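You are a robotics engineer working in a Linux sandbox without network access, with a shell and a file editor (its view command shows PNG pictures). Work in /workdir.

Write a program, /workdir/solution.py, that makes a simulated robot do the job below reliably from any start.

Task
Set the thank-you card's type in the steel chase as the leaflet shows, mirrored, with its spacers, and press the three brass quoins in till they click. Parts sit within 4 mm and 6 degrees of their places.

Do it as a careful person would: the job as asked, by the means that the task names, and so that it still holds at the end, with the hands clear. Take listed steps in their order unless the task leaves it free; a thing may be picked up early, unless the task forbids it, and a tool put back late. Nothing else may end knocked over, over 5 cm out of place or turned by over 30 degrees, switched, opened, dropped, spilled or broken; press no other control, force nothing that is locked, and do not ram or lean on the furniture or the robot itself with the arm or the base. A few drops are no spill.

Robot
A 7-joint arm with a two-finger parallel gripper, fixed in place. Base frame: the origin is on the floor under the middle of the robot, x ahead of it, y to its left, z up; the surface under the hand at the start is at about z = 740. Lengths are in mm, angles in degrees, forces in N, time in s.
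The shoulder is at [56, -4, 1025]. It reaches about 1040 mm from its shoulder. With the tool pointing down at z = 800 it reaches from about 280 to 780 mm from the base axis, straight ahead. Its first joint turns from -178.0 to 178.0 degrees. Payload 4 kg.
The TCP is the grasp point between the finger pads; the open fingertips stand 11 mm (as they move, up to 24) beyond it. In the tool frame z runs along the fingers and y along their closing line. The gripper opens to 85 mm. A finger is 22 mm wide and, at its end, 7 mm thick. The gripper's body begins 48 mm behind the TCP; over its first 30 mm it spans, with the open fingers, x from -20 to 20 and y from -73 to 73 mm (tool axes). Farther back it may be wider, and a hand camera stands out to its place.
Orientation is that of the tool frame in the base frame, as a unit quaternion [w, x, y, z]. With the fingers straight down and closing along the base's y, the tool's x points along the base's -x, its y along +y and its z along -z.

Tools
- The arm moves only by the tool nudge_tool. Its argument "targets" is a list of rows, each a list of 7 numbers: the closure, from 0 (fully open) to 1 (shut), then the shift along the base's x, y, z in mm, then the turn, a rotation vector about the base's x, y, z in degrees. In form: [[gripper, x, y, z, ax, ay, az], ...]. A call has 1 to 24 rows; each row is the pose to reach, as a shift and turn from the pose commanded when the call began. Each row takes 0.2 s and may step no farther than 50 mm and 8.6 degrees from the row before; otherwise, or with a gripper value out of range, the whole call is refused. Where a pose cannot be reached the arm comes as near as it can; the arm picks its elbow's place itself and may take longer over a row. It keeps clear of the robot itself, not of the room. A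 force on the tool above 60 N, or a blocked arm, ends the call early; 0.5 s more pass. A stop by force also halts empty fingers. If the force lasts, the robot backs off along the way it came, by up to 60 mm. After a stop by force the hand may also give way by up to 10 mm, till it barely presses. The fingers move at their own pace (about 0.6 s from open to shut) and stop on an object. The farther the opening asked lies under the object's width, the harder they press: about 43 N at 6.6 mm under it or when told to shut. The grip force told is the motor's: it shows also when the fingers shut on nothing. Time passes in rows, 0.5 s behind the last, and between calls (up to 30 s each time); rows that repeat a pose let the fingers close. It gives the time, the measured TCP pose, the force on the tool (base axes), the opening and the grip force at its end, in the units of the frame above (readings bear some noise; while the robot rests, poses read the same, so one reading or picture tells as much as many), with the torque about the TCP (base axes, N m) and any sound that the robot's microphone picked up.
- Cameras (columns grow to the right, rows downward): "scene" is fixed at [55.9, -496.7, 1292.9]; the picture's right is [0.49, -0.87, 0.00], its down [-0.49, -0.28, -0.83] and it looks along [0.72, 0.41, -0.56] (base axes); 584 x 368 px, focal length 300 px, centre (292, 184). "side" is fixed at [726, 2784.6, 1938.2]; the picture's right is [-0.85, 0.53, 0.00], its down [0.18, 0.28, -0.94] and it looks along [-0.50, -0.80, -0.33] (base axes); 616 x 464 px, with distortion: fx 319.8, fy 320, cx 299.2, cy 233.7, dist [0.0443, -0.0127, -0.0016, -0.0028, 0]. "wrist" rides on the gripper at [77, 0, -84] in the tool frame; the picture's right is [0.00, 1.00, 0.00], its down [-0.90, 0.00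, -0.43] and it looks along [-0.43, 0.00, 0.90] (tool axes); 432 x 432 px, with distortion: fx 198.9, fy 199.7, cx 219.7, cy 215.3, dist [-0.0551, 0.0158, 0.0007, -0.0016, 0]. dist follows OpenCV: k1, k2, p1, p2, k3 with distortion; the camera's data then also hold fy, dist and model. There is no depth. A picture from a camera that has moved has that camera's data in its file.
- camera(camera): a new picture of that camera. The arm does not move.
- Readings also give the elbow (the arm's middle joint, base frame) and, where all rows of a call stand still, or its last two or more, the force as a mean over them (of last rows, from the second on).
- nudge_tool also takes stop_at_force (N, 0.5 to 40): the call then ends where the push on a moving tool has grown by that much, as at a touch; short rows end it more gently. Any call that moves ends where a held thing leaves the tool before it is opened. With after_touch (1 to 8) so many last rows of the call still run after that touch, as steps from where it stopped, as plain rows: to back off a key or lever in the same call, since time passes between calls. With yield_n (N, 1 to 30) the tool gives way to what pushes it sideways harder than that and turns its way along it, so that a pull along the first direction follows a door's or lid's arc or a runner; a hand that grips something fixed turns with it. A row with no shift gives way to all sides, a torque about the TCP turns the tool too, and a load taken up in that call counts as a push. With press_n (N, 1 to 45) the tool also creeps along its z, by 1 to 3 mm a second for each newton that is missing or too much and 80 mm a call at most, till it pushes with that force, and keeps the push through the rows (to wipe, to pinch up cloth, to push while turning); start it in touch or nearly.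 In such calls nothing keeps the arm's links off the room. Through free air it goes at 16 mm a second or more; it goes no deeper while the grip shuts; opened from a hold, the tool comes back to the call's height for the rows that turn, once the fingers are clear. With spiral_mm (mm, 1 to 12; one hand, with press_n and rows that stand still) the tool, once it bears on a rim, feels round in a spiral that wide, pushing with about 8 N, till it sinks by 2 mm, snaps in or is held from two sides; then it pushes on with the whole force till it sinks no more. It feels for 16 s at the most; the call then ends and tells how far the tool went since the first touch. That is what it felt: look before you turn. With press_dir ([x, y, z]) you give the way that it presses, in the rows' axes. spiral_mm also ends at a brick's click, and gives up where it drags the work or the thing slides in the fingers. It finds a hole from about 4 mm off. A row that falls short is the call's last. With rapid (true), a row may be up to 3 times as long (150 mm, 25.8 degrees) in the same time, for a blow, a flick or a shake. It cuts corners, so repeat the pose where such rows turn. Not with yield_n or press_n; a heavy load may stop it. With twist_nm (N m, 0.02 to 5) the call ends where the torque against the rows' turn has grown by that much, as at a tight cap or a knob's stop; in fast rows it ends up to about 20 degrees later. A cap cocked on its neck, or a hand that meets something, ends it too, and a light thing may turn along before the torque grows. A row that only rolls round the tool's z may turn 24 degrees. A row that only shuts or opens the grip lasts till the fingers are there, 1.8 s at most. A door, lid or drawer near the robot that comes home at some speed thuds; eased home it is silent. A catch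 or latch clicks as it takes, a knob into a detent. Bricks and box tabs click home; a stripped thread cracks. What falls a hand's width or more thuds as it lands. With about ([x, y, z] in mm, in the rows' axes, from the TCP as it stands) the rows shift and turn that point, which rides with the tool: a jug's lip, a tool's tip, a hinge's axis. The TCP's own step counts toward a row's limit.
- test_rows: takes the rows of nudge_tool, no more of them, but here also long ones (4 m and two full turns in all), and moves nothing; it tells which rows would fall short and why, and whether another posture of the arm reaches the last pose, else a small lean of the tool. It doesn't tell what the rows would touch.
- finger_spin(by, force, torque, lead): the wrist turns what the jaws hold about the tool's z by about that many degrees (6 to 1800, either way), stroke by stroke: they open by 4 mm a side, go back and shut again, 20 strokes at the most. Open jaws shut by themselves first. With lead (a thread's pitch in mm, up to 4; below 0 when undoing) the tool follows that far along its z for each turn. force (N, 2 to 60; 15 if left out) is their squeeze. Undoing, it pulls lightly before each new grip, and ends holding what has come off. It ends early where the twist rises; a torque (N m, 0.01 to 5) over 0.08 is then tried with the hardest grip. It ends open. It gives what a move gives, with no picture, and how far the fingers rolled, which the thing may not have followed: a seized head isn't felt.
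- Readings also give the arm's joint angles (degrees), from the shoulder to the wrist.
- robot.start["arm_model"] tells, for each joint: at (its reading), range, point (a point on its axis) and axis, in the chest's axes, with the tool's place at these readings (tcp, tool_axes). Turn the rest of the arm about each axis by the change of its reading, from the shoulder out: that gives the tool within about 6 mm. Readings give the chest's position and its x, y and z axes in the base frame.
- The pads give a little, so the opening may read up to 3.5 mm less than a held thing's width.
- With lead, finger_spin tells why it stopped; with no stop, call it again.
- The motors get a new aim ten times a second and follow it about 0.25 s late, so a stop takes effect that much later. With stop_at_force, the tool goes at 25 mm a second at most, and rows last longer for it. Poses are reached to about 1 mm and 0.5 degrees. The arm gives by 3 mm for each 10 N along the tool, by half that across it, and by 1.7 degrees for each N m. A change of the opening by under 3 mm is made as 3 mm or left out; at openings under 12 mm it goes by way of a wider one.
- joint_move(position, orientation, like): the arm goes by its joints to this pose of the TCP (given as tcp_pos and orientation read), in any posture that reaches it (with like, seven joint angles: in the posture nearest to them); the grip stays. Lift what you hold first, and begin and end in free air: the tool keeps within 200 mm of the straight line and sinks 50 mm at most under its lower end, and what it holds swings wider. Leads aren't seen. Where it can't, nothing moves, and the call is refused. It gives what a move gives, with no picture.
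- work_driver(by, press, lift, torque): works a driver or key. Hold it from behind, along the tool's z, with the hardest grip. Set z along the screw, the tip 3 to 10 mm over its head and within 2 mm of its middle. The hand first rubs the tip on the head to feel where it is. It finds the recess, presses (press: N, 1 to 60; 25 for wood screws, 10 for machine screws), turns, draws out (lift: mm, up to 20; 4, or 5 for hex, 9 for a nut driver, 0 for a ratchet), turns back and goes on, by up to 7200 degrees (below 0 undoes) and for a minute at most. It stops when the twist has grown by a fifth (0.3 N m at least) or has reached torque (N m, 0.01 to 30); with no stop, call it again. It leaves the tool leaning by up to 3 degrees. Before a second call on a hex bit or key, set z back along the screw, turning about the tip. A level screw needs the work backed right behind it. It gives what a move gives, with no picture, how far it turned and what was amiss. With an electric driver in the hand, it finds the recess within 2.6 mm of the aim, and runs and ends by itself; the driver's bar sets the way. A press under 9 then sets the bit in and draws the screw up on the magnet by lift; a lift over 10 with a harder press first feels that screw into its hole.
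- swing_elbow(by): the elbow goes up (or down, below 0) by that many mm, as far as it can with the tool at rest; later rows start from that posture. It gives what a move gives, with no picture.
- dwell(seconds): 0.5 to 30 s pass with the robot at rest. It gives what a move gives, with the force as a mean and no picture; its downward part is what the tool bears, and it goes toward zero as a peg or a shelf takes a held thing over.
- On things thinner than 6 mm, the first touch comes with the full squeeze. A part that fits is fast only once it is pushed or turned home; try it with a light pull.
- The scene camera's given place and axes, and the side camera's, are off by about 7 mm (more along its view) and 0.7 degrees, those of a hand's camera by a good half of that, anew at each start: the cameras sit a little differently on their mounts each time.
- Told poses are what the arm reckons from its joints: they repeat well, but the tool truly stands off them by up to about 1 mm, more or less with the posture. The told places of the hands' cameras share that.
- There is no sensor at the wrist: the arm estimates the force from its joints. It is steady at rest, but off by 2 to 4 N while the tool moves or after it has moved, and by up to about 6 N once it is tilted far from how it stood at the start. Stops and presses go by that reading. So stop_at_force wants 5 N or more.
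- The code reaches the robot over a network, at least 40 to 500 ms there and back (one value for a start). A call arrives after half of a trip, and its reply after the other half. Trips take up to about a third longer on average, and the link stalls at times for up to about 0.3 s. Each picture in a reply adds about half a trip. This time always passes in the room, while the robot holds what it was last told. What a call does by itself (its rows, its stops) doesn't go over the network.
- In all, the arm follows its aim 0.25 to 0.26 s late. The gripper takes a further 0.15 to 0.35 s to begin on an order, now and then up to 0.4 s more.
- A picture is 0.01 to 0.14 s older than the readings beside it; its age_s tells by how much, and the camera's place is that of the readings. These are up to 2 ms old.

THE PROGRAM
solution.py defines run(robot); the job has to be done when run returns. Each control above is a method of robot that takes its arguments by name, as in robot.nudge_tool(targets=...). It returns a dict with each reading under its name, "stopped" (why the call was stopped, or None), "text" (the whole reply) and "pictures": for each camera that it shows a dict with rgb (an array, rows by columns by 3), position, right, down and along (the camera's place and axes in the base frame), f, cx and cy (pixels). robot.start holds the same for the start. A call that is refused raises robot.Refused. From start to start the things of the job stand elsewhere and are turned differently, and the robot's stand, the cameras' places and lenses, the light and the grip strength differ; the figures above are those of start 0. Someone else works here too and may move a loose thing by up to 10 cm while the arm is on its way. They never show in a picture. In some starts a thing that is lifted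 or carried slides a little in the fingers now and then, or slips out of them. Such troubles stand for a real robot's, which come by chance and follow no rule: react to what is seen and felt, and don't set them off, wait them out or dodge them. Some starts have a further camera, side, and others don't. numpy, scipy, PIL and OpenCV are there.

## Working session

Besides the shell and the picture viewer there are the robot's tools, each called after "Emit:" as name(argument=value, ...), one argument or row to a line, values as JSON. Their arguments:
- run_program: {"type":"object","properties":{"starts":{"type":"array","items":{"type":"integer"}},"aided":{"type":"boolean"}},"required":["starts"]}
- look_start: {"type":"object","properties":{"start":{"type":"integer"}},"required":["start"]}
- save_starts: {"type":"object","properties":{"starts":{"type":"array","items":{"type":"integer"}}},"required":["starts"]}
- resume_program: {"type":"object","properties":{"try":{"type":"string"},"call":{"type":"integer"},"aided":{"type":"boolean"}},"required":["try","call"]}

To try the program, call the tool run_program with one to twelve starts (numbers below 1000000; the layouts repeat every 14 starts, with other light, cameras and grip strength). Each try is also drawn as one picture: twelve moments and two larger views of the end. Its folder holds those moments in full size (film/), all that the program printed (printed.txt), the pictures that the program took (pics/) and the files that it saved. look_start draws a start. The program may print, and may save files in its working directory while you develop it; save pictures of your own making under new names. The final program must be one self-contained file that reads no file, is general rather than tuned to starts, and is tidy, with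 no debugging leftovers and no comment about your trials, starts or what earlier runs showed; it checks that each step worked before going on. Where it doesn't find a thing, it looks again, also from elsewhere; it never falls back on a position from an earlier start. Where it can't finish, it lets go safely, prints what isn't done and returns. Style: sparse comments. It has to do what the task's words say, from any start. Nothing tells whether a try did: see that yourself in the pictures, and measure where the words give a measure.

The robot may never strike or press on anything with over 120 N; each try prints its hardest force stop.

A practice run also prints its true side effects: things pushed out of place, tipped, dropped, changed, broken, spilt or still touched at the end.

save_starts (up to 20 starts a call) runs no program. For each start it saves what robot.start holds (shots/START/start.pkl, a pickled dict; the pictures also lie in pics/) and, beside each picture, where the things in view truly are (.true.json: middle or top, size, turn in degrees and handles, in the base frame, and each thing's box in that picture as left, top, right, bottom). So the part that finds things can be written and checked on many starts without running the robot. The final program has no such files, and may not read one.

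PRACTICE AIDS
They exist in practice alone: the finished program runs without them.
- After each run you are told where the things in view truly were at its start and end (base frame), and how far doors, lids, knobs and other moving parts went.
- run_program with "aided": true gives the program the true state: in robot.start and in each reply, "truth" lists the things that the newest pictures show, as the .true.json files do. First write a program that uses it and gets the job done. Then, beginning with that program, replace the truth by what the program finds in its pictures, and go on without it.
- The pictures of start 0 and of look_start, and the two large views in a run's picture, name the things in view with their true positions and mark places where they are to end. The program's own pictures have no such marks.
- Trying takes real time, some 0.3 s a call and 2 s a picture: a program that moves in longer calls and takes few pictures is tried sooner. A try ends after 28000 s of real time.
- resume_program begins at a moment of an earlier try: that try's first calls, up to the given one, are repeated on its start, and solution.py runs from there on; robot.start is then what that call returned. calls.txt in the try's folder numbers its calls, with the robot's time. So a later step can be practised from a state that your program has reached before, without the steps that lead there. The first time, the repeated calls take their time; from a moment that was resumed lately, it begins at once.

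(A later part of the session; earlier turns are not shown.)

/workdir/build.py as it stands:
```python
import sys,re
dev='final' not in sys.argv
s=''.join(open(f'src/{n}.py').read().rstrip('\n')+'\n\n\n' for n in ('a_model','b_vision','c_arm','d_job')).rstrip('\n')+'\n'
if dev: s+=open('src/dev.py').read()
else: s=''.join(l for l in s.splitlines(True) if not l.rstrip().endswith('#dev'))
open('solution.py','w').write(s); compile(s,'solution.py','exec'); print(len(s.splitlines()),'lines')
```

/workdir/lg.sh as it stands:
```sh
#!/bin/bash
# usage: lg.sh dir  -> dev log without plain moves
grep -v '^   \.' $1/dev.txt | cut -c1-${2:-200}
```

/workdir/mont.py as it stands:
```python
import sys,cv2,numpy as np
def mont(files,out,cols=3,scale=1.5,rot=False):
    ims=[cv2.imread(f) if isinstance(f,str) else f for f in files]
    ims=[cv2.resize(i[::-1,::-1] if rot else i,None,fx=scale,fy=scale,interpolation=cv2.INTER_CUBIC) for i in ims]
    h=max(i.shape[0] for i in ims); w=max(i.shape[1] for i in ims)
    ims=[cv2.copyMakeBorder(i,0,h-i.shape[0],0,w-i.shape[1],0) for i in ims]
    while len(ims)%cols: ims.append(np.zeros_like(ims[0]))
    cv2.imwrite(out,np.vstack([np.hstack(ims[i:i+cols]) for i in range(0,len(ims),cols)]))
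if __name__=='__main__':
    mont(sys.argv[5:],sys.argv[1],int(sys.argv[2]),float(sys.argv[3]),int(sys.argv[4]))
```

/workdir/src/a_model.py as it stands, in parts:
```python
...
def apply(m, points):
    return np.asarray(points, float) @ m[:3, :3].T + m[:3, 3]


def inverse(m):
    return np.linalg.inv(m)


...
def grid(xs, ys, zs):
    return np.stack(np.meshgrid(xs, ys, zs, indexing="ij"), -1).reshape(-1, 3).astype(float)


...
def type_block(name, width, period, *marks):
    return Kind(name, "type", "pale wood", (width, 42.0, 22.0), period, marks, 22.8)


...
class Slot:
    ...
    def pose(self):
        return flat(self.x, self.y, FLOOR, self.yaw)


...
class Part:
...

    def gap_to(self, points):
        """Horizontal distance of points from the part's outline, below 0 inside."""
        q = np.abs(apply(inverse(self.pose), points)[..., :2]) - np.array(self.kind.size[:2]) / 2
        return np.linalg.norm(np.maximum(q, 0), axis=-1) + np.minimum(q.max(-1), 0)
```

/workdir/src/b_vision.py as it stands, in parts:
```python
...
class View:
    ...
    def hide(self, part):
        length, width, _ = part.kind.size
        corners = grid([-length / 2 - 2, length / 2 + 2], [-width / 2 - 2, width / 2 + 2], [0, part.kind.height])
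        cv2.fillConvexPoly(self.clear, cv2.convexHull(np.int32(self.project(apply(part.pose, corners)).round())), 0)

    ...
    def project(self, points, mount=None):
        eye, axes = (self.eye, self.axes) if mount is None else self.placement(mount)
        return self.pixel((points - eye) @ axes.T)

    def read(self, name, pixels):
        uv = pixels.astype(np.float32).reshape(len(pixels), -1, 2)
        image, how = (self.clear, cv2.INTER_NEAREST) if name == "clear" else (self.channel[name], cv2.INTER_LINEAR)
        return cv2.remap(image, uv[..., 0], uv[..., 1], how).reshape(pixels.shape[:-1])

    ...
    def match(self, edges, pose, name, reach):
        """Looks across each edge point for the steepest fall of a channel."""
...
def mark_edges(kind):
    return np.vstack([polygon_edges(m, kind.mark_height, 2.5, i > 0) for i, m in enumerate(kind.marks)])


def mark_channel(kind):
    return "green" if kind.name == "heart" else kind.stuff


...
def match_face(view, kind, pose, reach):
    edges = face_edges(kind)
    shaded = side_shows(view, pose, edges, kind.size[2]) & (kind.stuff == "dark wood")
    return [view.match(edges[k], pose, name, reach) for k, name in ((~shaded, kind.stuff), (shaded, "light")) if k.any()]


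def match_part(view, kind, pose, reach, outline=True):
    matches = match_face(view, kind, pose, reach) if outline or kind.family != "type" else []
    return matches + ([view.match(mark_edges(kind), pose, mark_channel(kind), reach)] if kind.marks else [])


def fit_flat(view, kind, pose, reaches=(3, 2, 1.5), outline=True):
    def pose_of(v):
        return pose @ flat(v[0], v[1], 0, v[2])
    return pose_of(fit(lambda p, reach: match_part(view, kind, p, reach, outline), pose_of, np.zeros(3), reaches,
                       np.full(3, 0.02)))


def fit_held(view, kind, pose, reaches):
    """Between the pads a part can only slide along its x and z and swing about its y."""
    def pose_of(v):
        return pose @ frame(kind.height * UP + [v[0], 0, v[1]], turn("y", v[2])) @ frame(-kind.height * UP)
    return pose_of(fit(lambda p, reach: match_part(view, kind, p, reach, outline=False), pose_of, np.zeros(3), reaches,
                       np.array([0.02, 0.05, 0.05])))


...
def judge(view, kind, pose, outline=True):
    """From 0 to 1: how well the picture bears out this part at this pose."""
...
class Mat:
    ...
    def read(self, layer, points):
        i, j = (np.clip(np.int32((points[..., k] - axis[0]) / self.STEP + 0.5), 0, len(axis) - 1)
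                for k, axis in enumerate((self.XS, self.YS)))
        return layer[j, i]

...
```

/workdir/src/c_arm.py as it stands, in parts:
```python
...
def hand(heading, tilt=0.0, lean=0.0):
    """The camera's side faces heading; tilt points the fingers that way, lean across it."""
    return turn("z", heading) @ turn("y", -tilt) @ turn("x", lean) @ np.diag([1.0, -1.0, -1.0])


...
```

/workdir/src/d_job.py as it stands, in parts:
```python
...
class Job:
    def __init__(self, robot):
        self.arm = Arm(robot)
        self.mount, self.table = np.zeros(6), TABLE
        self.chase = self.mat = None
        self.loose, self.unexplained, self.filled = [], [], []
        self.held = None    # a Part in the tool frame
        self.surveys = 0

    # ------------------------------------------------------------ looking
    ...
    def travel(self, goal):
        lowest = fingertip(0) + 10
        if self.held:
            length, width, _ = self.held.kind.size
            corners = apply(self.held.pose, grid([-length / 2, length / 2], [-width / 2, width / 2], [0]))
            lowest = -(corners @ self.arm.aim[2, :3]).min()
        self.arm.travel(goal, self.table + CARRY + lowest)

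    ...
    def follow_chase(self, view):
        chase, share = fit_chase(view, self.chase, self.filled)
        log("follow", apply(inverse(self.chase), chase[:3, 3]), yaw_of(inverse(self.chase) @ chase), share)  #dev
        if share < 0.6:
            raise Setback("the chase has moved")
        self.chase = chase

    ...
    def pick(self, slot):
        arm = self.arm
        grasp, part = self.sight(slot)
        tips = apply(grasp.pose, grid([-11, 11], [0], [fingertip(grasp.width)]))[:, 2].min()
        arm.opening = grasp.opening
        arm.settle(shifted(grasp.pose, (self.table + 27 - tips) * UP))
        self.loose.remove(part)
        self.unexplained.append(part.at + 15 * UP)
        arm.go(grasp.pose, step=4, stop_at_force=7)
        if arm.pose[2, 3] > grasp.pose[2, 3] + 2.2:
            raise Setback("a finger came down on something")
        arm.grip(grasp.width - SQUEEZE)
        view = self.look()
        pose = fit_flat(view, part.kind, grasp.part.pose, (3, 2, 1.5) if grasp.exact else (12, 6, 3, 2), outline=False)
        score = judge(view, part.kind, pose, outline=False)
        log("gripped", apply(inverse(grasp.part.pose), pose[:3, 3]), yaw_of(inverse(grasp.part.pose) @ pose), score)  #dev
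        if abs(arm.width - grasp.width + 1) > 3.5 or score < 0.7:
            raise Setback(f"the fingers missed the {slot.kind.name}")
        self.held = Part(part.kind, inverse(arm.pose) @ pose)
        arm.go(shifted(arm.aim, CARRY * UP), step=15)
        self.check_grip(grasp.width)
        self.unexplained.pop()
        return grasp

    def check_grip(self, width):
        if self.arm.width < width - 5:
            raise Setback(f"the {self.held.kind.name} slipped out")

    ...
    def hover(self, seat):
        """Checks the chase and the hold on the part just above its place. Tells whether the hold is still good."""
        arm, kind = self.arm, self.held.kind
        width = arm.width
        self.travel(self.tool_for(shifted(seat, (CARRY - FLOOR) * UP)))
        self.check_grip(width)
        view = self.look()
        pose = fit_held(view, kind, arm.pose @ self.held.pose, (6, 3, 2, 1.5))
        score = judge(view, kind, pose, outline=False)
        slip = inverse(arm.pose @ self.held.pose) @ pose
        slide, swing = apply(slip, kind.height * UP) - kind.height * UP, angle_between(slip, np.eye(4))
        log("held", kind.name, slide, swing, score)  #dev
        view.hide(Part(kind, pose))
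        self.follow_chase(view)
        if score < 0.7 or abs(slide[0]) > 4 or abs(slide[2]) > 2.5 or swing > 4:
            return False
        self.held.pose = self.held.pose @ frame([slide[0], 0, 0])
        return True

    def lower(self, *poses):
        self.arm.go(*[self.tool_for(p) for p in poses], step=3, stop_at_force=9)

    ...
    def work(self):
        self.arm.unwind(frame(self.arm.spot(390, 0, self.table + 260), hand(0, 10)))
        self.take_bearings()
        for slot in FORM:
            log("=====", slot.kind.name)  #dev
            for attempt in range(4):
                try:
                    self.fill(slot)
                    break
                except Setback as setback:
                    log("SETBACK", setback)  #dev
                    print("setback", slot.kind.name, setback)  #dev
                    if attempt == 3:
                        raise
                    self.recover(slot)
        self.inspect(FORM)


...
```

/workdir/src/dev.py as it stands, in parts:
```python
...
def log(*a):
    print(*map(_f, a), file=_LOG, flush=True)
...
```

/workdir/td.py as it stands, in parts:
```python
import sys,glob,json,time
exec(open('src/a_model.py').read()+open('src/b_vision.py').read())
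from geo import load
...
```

View /workdir/v/a.png

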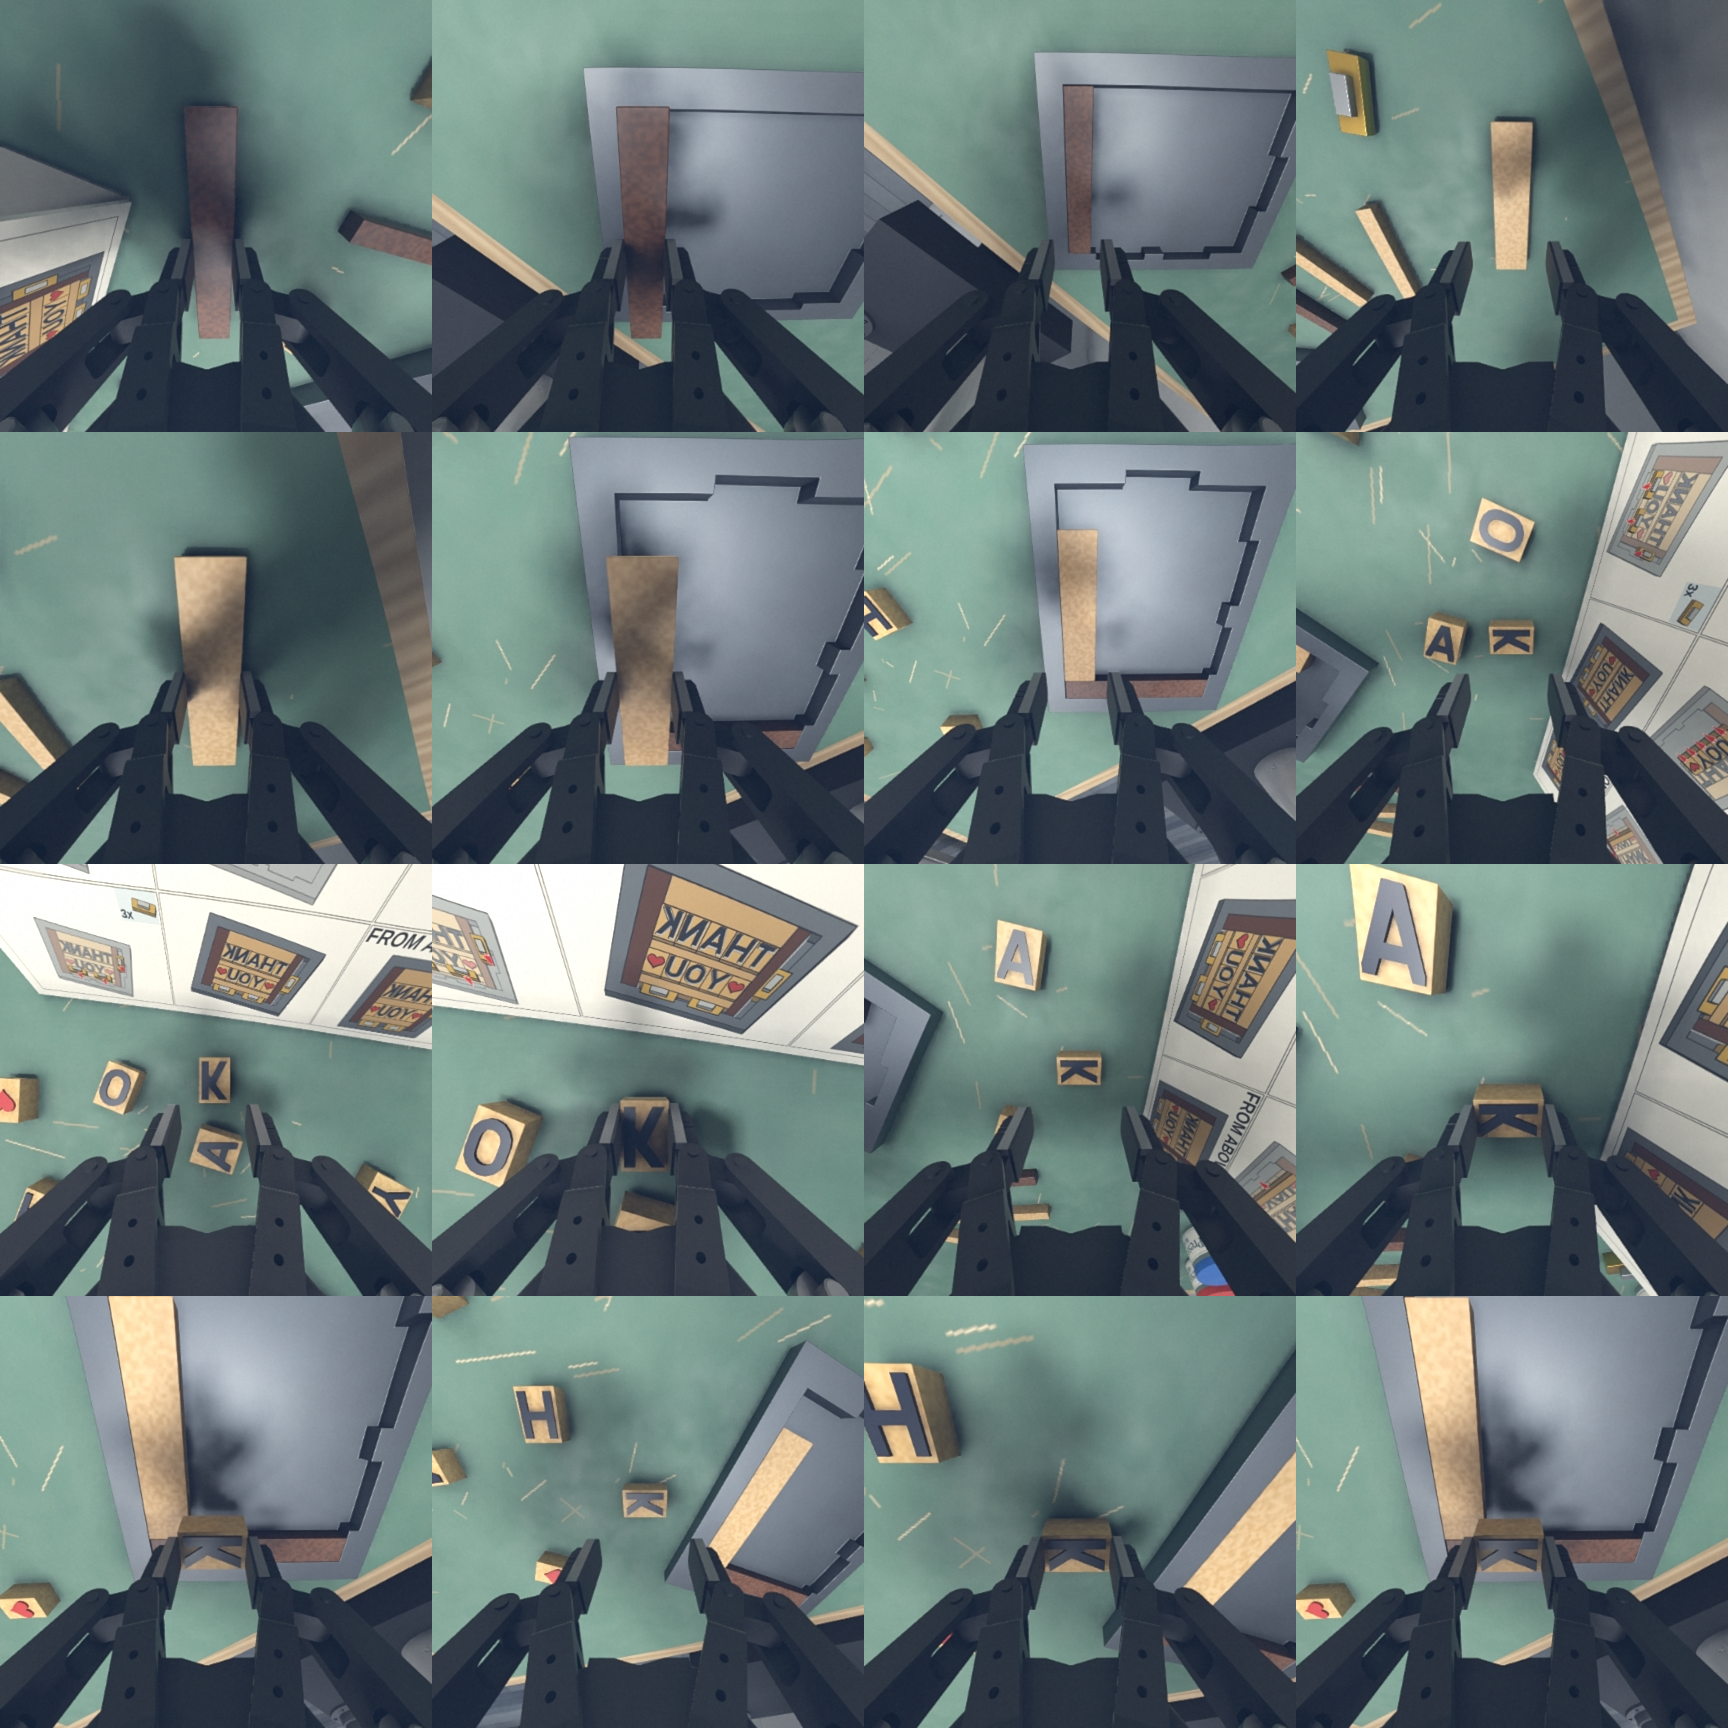

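```bash
cd /workdir && python3 - <<'E'
import cv2,numpy as np,glob
from mont import mont
F=sorted(glob.glob('runs/010_start0/pics/*wrist.png'))[18:]
def crop(f,x,y,r=60,S=4.5):
    im=cv2.imread(f);im=cv2.getRectSubPix(im,(2*r,2*r),(x,y));im=np.uint8(255*(im/255.)**0.75);return cv2.resize(im,None,fx=S,fy=S,interpolation=cv2.INTER_CUBIC)
mont([crop(F[11],105,70),crop(F[11],212,255),crop(F[12],212,255),crop(F[9],60,275),crop(F[14],60,110),crop(F[9],212,270)],'v/a.png',3,1)
E
```

```text
(no output)
```

View /workdir/v/a.png

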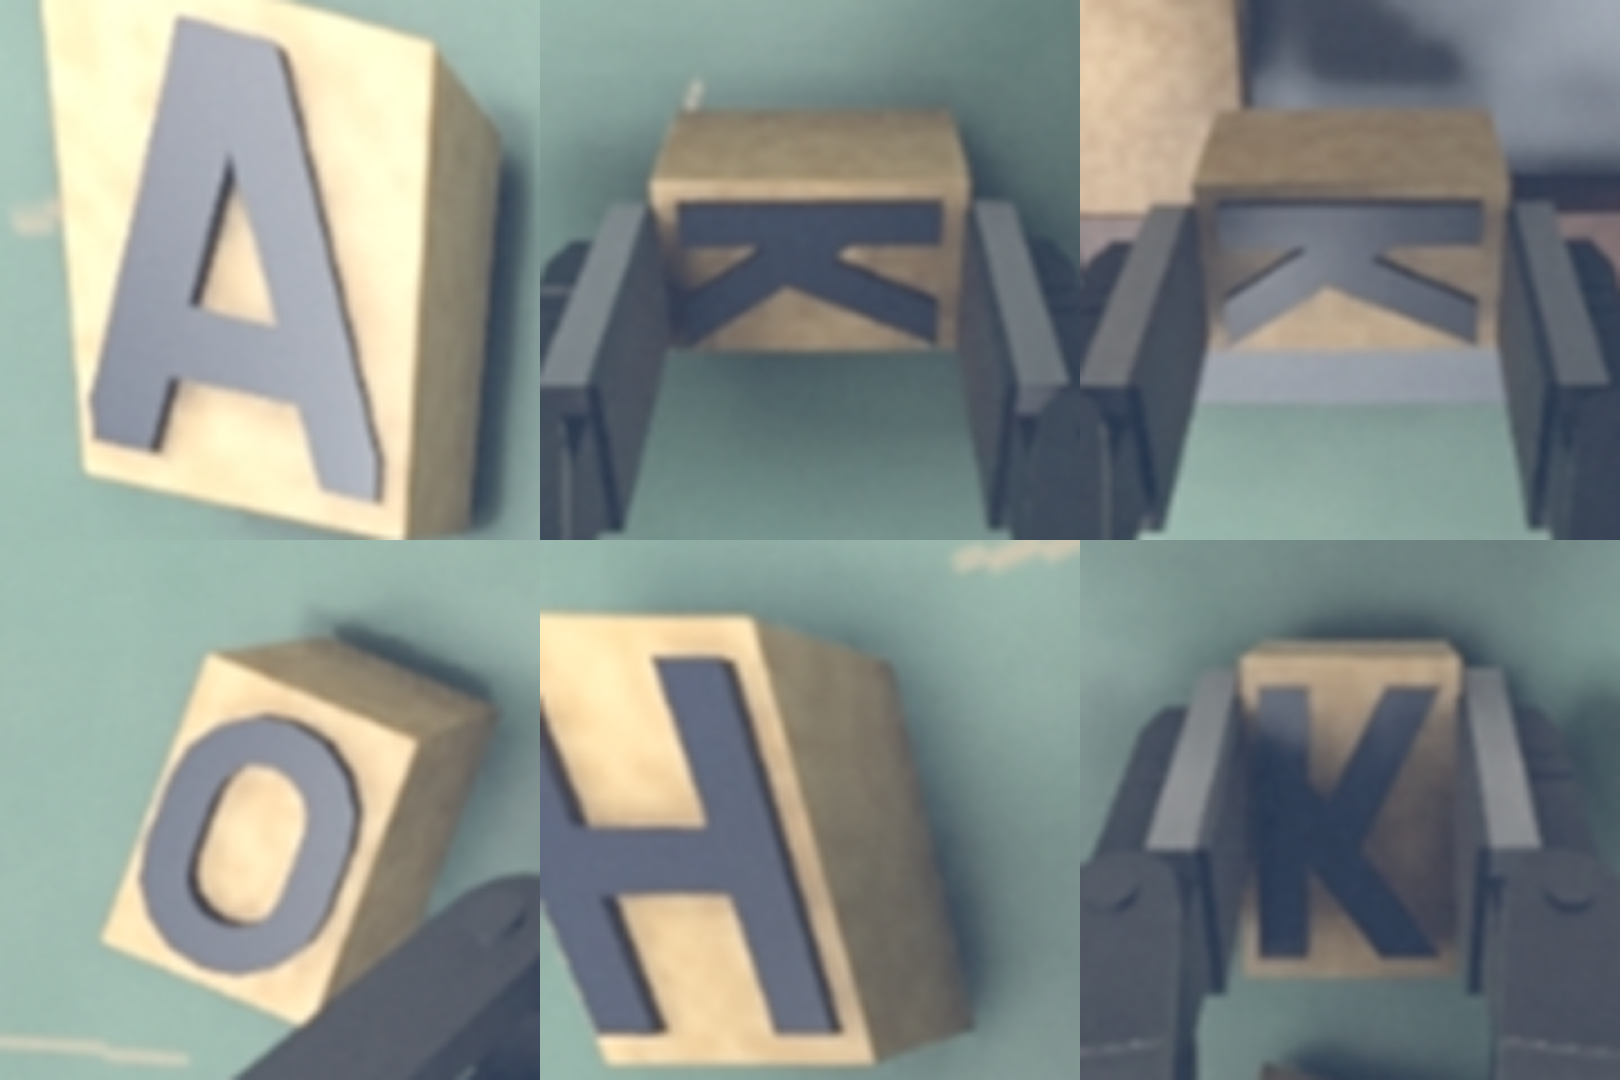

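```bash
cd /workdir && python3 - <<'E'
s=open('src/b_vision.py').read()
a=s.index('def match_part('); b=s.index('def fit_flat(')
s=s[:a]+'''def match_part(view, kind, pose, reach, outline=True):
    matches = match_face(view, kind, pose, reach) if outline or kind.family != "type" else []
    if kind.marks:
        edges = mark_edges(kind).copy()
        if kind.family == "type":
            # A glyph's flank is as dark as its face, so towards the camera it ends at its foot.
            edges[((apply(inverse(pose), view.eye) - edges[:, :3]) * edges[:, 6:]).sum(1) < 0, 2] = kind.size[2]
        matches.append(view.match(edges, pose, mark_channel(kind), reach))
    return matches


'''+s[b:]
s=s.replace('''def fit_held(view, kind, pose, reaches):''','''def fit_held(view, kind, pose, reaches=(6, 3, 2, 1.5)):''')
s=s.replace("np.array([0.02, 0.05, 0.05])","np.array([0.05, 0.5, 0.3])")
open('src/b_vision.py','w').write(s)
s=open('src/a_model.py').read()
s=s.replace("marks, 22.8)","marks, 23.0)")
s=s.replace('''    def gap_to(self''','''    def corners(self, z):
        length, width, _ = self.kind.size
        return apply(self.pose, grid([-length / 2, length / 2], [-width / 2, width / 2], [z]))

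    def gap_to(self''')
open('src/a_model.py','w').write(s)
s=open('src/d_job.py').read()
s=s.replace('''            length, width, _ = self.held.kind.size
            corners = apply(self.held.pose, grid([-length / 2, length / 2], [-width / 2, width / 2], [0]))
            lowest = -(corners @ self.arm.aim[2, :3]).min()
''','''            lowest = -(self.held.corners(0) @ self.arm.aim[2, :3]).min()
''')
s=s.replace('''        self.held = Part(part.kind, inverse(arm.pose) @ pose)
''','''        self.held = Part(part.kind, inverse(arm.pose) @ pose)
        log("in hand", self.held.at, Rotation.from_matrix(self.held.pose[:3, :3] @ hand(0)).as_rotvec(degrees=True))  #dev
        self.held_at = self.held_pixels(view)[0]
''')
a=s.index('        pose = fit_held(view, kind, arm.pose'); b=s.index('    def lower(')
s=s[:a]+'''        pixels, score = self.held_pixels(view)
        drift = np.linalg.norm(pixels - self.held_at, axis=1).max()
        log("held", kind.name, drift, score)  #dev
        view.hide(Part(kind, arm.pose @ self.held.pose))
        self.follow_chase(view)
        return score > 0.65 and drift < 2

'''+s[b:]
s=s.replace('''    def check_grip(''','''    def held_pixels(self, view):
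        """Where the held part's corners show, and how well it matches."""
        kind = self.held.kind
        part = Part(kind, fit_held(view, kind, self.arm.pose @ self.held.pose))
        return view.project(part.corners(kind.size[2])), judge(view, kind, part.pose, outline=False)

    def check_grip(''')
s=s.replace("        self.held = None    # a Part in the tool frame\n","        self.held = None    # a Part in the tool frame\n        self.held_at = None\n")
s=s.replace("for attempt in range(4):","for attempt in range(2):").replace("attempt == 3","attempt == 1")
open('src/d_job.py','w').write(s)
E
python3 build.py
```

```text
1363 lines
```

Emit:
run_program(
  starts=[0],
)

```text
start 0: the program ran to its end; ended at 864 s after 355 calls; force stops 0; side effects: none; picture: runs/011_start0/film.png
truly, at the start (base frame, mm): steel chase middle [446.0, 35.0, 749.0], turned -41.0 degrees; wide dark spacer middle [750.0, -139.0, 747.0], turned 110.0 degrees; narrow dark spacer middle [592.0, -192.0, 747.0], turned 4.0 degrees; wide pale spacer middle [547.0, -511.0, 747.0], turned -32.0 degrees; letter t type middle [560.0, 488.0, 752.0], turned -46.0 degrees; letter h type middle [625.0, 246.0, 752.0], turned -108.0 degrees; letter a type middle [696.0, 74.0, 752.0], turned -14.0 degrees; letter n type middle [620.0, 375.0, 752.0], turned -11.0 degrees; letter k type middle [762.0, 79.0, 752.0], turned 93.0 degrees; narrow pale spacer middle [608.0, -272.0, 747.0], turned 4.0 degrees; heart ornament middle [472.0, 318.0, 752.0], turned 144.0 degrees; letter y type middle [659.0, -96.0, 752.0], turned 155.0 degrees; letter o type middle [750.0, 171.0, 752.0], turned -109.0 degrees; letter u type middle [785.0, 379.0, 752.0], turned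 -134.0 degrees; heart ornament middle [732.0, 279.0, 752.0], turned 90.0 degrees; narrow pale spacer middle [553.0, -357.0, 747.0], turned -22.0 degrees
truly, at the end (base frame, mm): steel chase middle [446.0, 35.0, 749.0], turned -41.0 degrees; wide dark spacer middle [377.0, 96.0, 751.0], turned -131.0 degrees; narrow dark spacer middle [592.0, -192.0, 747.0], turned 4.0 degrees; wide pale spacer middle [488.0, 89.0, 751.0], turned -41.0 degrees; letter t type middle [493.0, 427.0, 761.0], turned -96.0 degrees; letter h type middle [487.0, 40.0, 756.0], turned 140.0 degrees; letter a type middle [462.0, 61.0, 756.0], turned -40.0 degrees; letter n type middle [438.0, 81.0, 756.0], turned -41.0 degrees; letter k type middle [416.0, 100.0, 756.0], turned -41.0 degrees; narrow pale spacer middle [608.0, -272.0, 747.0], turned 4.0 degrees; heart ornament middle [472.0, 318.0, 752.0], turned 144.0 degrees; letter y type middle [659.0, -96.0, 752.0], turned 155.0 degrees; letter o type middle [750.0, 171.0, 752.0], turned -109.0 degrees; letter u type middle [785.0, 379.0, 752.0], turned -134.0 degrees; heart ornament middle [732.0, 279.0, 752.0], turned 90.0 degrees; narrow pale spacer middle [553.0, -357.0, 747.0], turned -22.0 degrees
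setback wide pale spacer the arm stopped: stopped in row 5: the held thing left the tool; the commanded pose is now the measured one
setback T the arm stopped: stopped in row 4: the held thing left the tool; the commanded pose is now the measured one
setback T no T in sight
Not done: no T in sight
```

```bash
cd /workdir && D=$(ls -d runs/* | tail -1); ./lg.sh $D 120 | grep -v '^grasp\|^follow' | head -150
```

```text
unwind [450.5 -0.3 1000.2] [-18.5 8.4 -20.8 108 4.2 54.1 -4.1] None
chase [446.37 35.18 740.98] -40.24 [3.87 0.5 0.88 -0.02 -0.44 0.15] 0.99
chase [446.39 35.18 740.24] -40.22 [3.9 0.12 1.55 0.02 -0.44 0.16] 740.24
stock 17 ['heart(471,318,144;0.98)', 'T(560,489,-45;0.98)', 'O(751,172,72;0.97)', 'H(625,246,72;0.96)', 'heart(732,280,9
===== wide dark spacer
gripped [0.04 0.52 0] 0.12 0.76
in hand [-0.42 0.37 32.37] [0.05 -0.25 179.95]
held wide dark spacer 1.55 0.79
part at [4.56 1.2 15.37] [-3.2 0.27 -0.05] F [-2.04 -1.46 1.2]
part at [4.27 0.5 7.1] [0.03 0.16 -0.04] F [-1.63 0.07 -0.3]
part at [-0.69 0.46 6.8] [0.08 0.01 -0.04] F [1.46 1.37 -1.2]
inspect wide dark spacer [-0.01 -0.64] 0.26 1
===== wide pale spacer
gripped [0.05 0.87 0] 0.11 1
in hand [0.03 0.9 32.36] [-0.12 0.22 179.61]
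held wide pale spacer 2.67 0.93
SETBACK the arm stopped: stopped in row 5: the held thing left the tool; the commanded pose is now the measured one
stock 16 ['heart(471,318,144;0.98)', 'wide pale spa(554,202,162;1.00)', 'H(625,246,72;0.97)', 'heart(732,280,91;0.98)', 
gripped [0.21 1.19 0] 0.31 1
in hand [-1.09 0.97 32.46] [0.06 0.36 179.97]
held wide pale spacer 0.83 0.94
part at [-0.04 -3.41 6.69] [0.15 -0.39 0.13] F [-0.13 0.15 0.3]
part at [-0.48 -0.55 7.29] [-0 -0.32 0.02] F [0.58 -2.39 0.3]
inspect wide pale spacer [0.3 -0.35] 0.24 1
===== K
gripped [-0.52 0.49 0] -0.29 0.76
in hand [-12.94 0.67 25.82] [19.61 -19.52 -88.32]
gripped [0.38 -1.42 0] 0.32 0.93
in hand [0.42 0.76 37.96] [-0.08 -0.08 -0.07]
held K 0.6 0.8
part at [-0.58 0.16 0.4] [-0.22 -0.21 -0.19] F [1.14 -2.58 -0.5]
inspect K [0.83 0.19] 0.11 0.95
===== N
gripped [0.19 0.77 0] 0.37 0.79
in hand [-0.11 0.65 37.66] [-0.36 0.03 179.78]
held N 0.24 0.75
part at [-0.59 -0.22 0.6] [-0.12 -0.17 -0.06] F [1.19 -3.72 0]
inspect N [0.09 0.18] -0.39 0.94
===== A
gripped [-0.02 -0.96 0] -0.11 0.83
in hand [0.19 0.89 38.16] [-0.09 0.24 0.05]
held A 0.52 0.78
part at [-0.58 -0.12 0.21] [-0.34 -0.21 -0.2] F [0.95 -2.21 0.7]
inspect A [-0.16 0.34] 0.05 0.96
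===== H
gripped [-0.22 -0.46 0] -0 0.88
in hand [-0.45 0.66 38.37] [0.13 -0.19 -0.14]
held H 0.63 0.79
part at [-0.02 -0.31 0.31] [-0.4 -0.01 -0.01] F [0.43 -2.52 -0.1]
inspect H [0.12 0.19] -0.17 0.93
===== T
gripped [-0.38 -0.3 0] 0.21 0.92
in hand [-0.45 0.52 38.16] [-0.04 -0.11 -0.51]
SETBACK the arm stopped: stopped in row 4: the held thing left the tool; the commanded pose is now the measured one
stock 11 ['heart(472,318,144;0.98)', 'U(785,380,-133;0.97)', 'O(750,171,72;0.98)', 'heart(731,280,91;0.98)', 'narrow dar
stock 10 ['heart(471,318,144;0.98)', 'O(751,172,71;0.98)', 'heart(732,280,91;0.98)', 'Y(660,-96,156;0.98)', 'quoin(783,-
SETBACK no T in sight
setback no T in sight
```

```bash
cd /workdir && D=runs/011_start0; grep -n -B7 -A3 'SETBACK the arm' $D/dev.txt | cut -c1-260; cat $D/printed.txt; ls $D/film
```

```text
62-in hand [0.03 0.9 32.36] [-0.12 0.22 179.61]
63-   . 149.7 3  [547 -510.8 808.1] err [0.3 0.8 -0.9] 0.31 F [-1.1 0.1 0.3] w 34 41.8 j [-49 70 -12 30 11 80 11] 
64-   . 154.4 19  [487.6 90.3 808.7] err [-0.6 -0.2 -0.3] 0.39 F [-1.6 0.9 -0.7] w 34 42.6 j [6 36 -8 107 7 37 -59] 
65-   . 155.5 1  [487.6 90.3 808.6] err [0.4 0.1 -0.4] 0.16 F [-1.2 -0.3 -0.2] w 34 42.5 j [6 36 -8 107 7 38 -59] 
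66-held wide pale spacer 2.67 0.93
67-follow [0.26 -0.92 0] -0.07 0.97
68-   . 158.6 5  [551.5 199.3 808.6] err [-0.6 -0 0.2] 0.26 F [0.2 -1.2 -0.5] w 23.2 0 j [14 45 -14 87 13 49 -50] stopped in row 5: the held thing left the tool; the commanded pose is now the measured one
69:SETBACK the arm stopped: stopped in row 5: the held thing left the tool; the commanded pose is now the measured one
70-   . 160.6 5  [550.9 199.3 848.8] err [0.4 0.2 0.4] 0 F [-1.1 -0.6 -0.4] w 26 0.1 j [14 42 -14 85 12 55 -50] 
71-   . 163.5 10  [693.9 333.1 868.6] err [0 0.2 -0.3] 0.3 F [-0.9 -0.3 -1.4] w 14.1 0 j [16 48 -21 78 32 29 -23] 
72-   . 169.4 11  [753.2 133.2 868.6] err [0.5 0.4 -0.5] 0.34 F [-0.6 -1.2 0.9] w 14.1 0.1 j [0 47 -19 80 30 27 -23] 
--
239-   . 496 1  [560.4 487.7 789.3] err [-0.5 0.6 -0.3] 0.25 F [0.6 -0.8 1.1] w 55.7 0.1 j [36 73 -38 34 37 80 -101] 
240-   . 497.4 3 {'stop_at_force': 7} [560.4 487.7 778.1] err [0 0.2 -0] 0.32 F [-1 -1.3 0.9] w 55.7 0.1 j [36 74 -37 34 36 79 -102] 
241-   . 499.6 1  [560.4 487.7 778.1] err [0.1 0.1 0.3] 0.32 F [-0.9 -1.4 1.3] w 42 41.7 j [36 74 -37 34 36 79 -102] mean force: [-0.85, -1.36, 1.29]
242-gripped [-0.38 -0.3 0] 0.21 0.92
243-in hand [-0.45 0.52 38.16] [-0.04 -0.11 -0.51]
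244-   . 501.6 3  [560.4 487.7 814.1] err [-0.5 0.1 -0.2] 0.32 F [-1.8 0.9 -0.9] w 42 41.6 j [36 72 -37 32 35 82 -101] 
245-   . 503.4 14  [510.1 20.3 814.4] err [7.9 375.6 0.4] 4.26 F [-1 0.3 -0.3] w 34 0 j [22 60 -42 66 39 68 -109] stopped in row 4: the held thing left the tool; the commanded pose is now the measured one
246:SETBACK the arm stopped: stopped in row 4: the held thing left the tool; the commanded pose is now the measured one
247-   . 505.3 5  [518 395.9 854.8] err [0 0.3 0] 0 F [-0.7 0.7 -1.4] w 34 0 j [23 57 -43 64 37 72 -108] 
248-   . 508.9 13  [697.2 335.6 868.6] err [-0.3 0.4 -1] 0.3 F [-2.1 -0.2 -0.3] w 14.1 0.1 j [4 57 -51 77 68 43 -44] 
249-   . 514.5 10  [746.9 120.9 868.6] err [0.2 -0.7 -0.2] 0.36 F [-1.2 -0.7 0.3] w 14.1 0.2 j [-15 54 -48 82 66 39 -46] 
setback wide pale spacer the arm stopped: stopped in row 5: the held thing left the tool; the commanded pose is now the measured one
setback T the arm stopped: stopped in row 4: the held thing left the tool; the commanded pose is now the measured one
setback T no T in sight
Not done: no T in sight
00_0s.png
01_27s.png
02_62s.png
03_115s.png
04_148s.png
05_190s.png
06_260s.png
07_348s.png
08_434s.png
09_536s.png
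10_724s.png
11_864s.png
```

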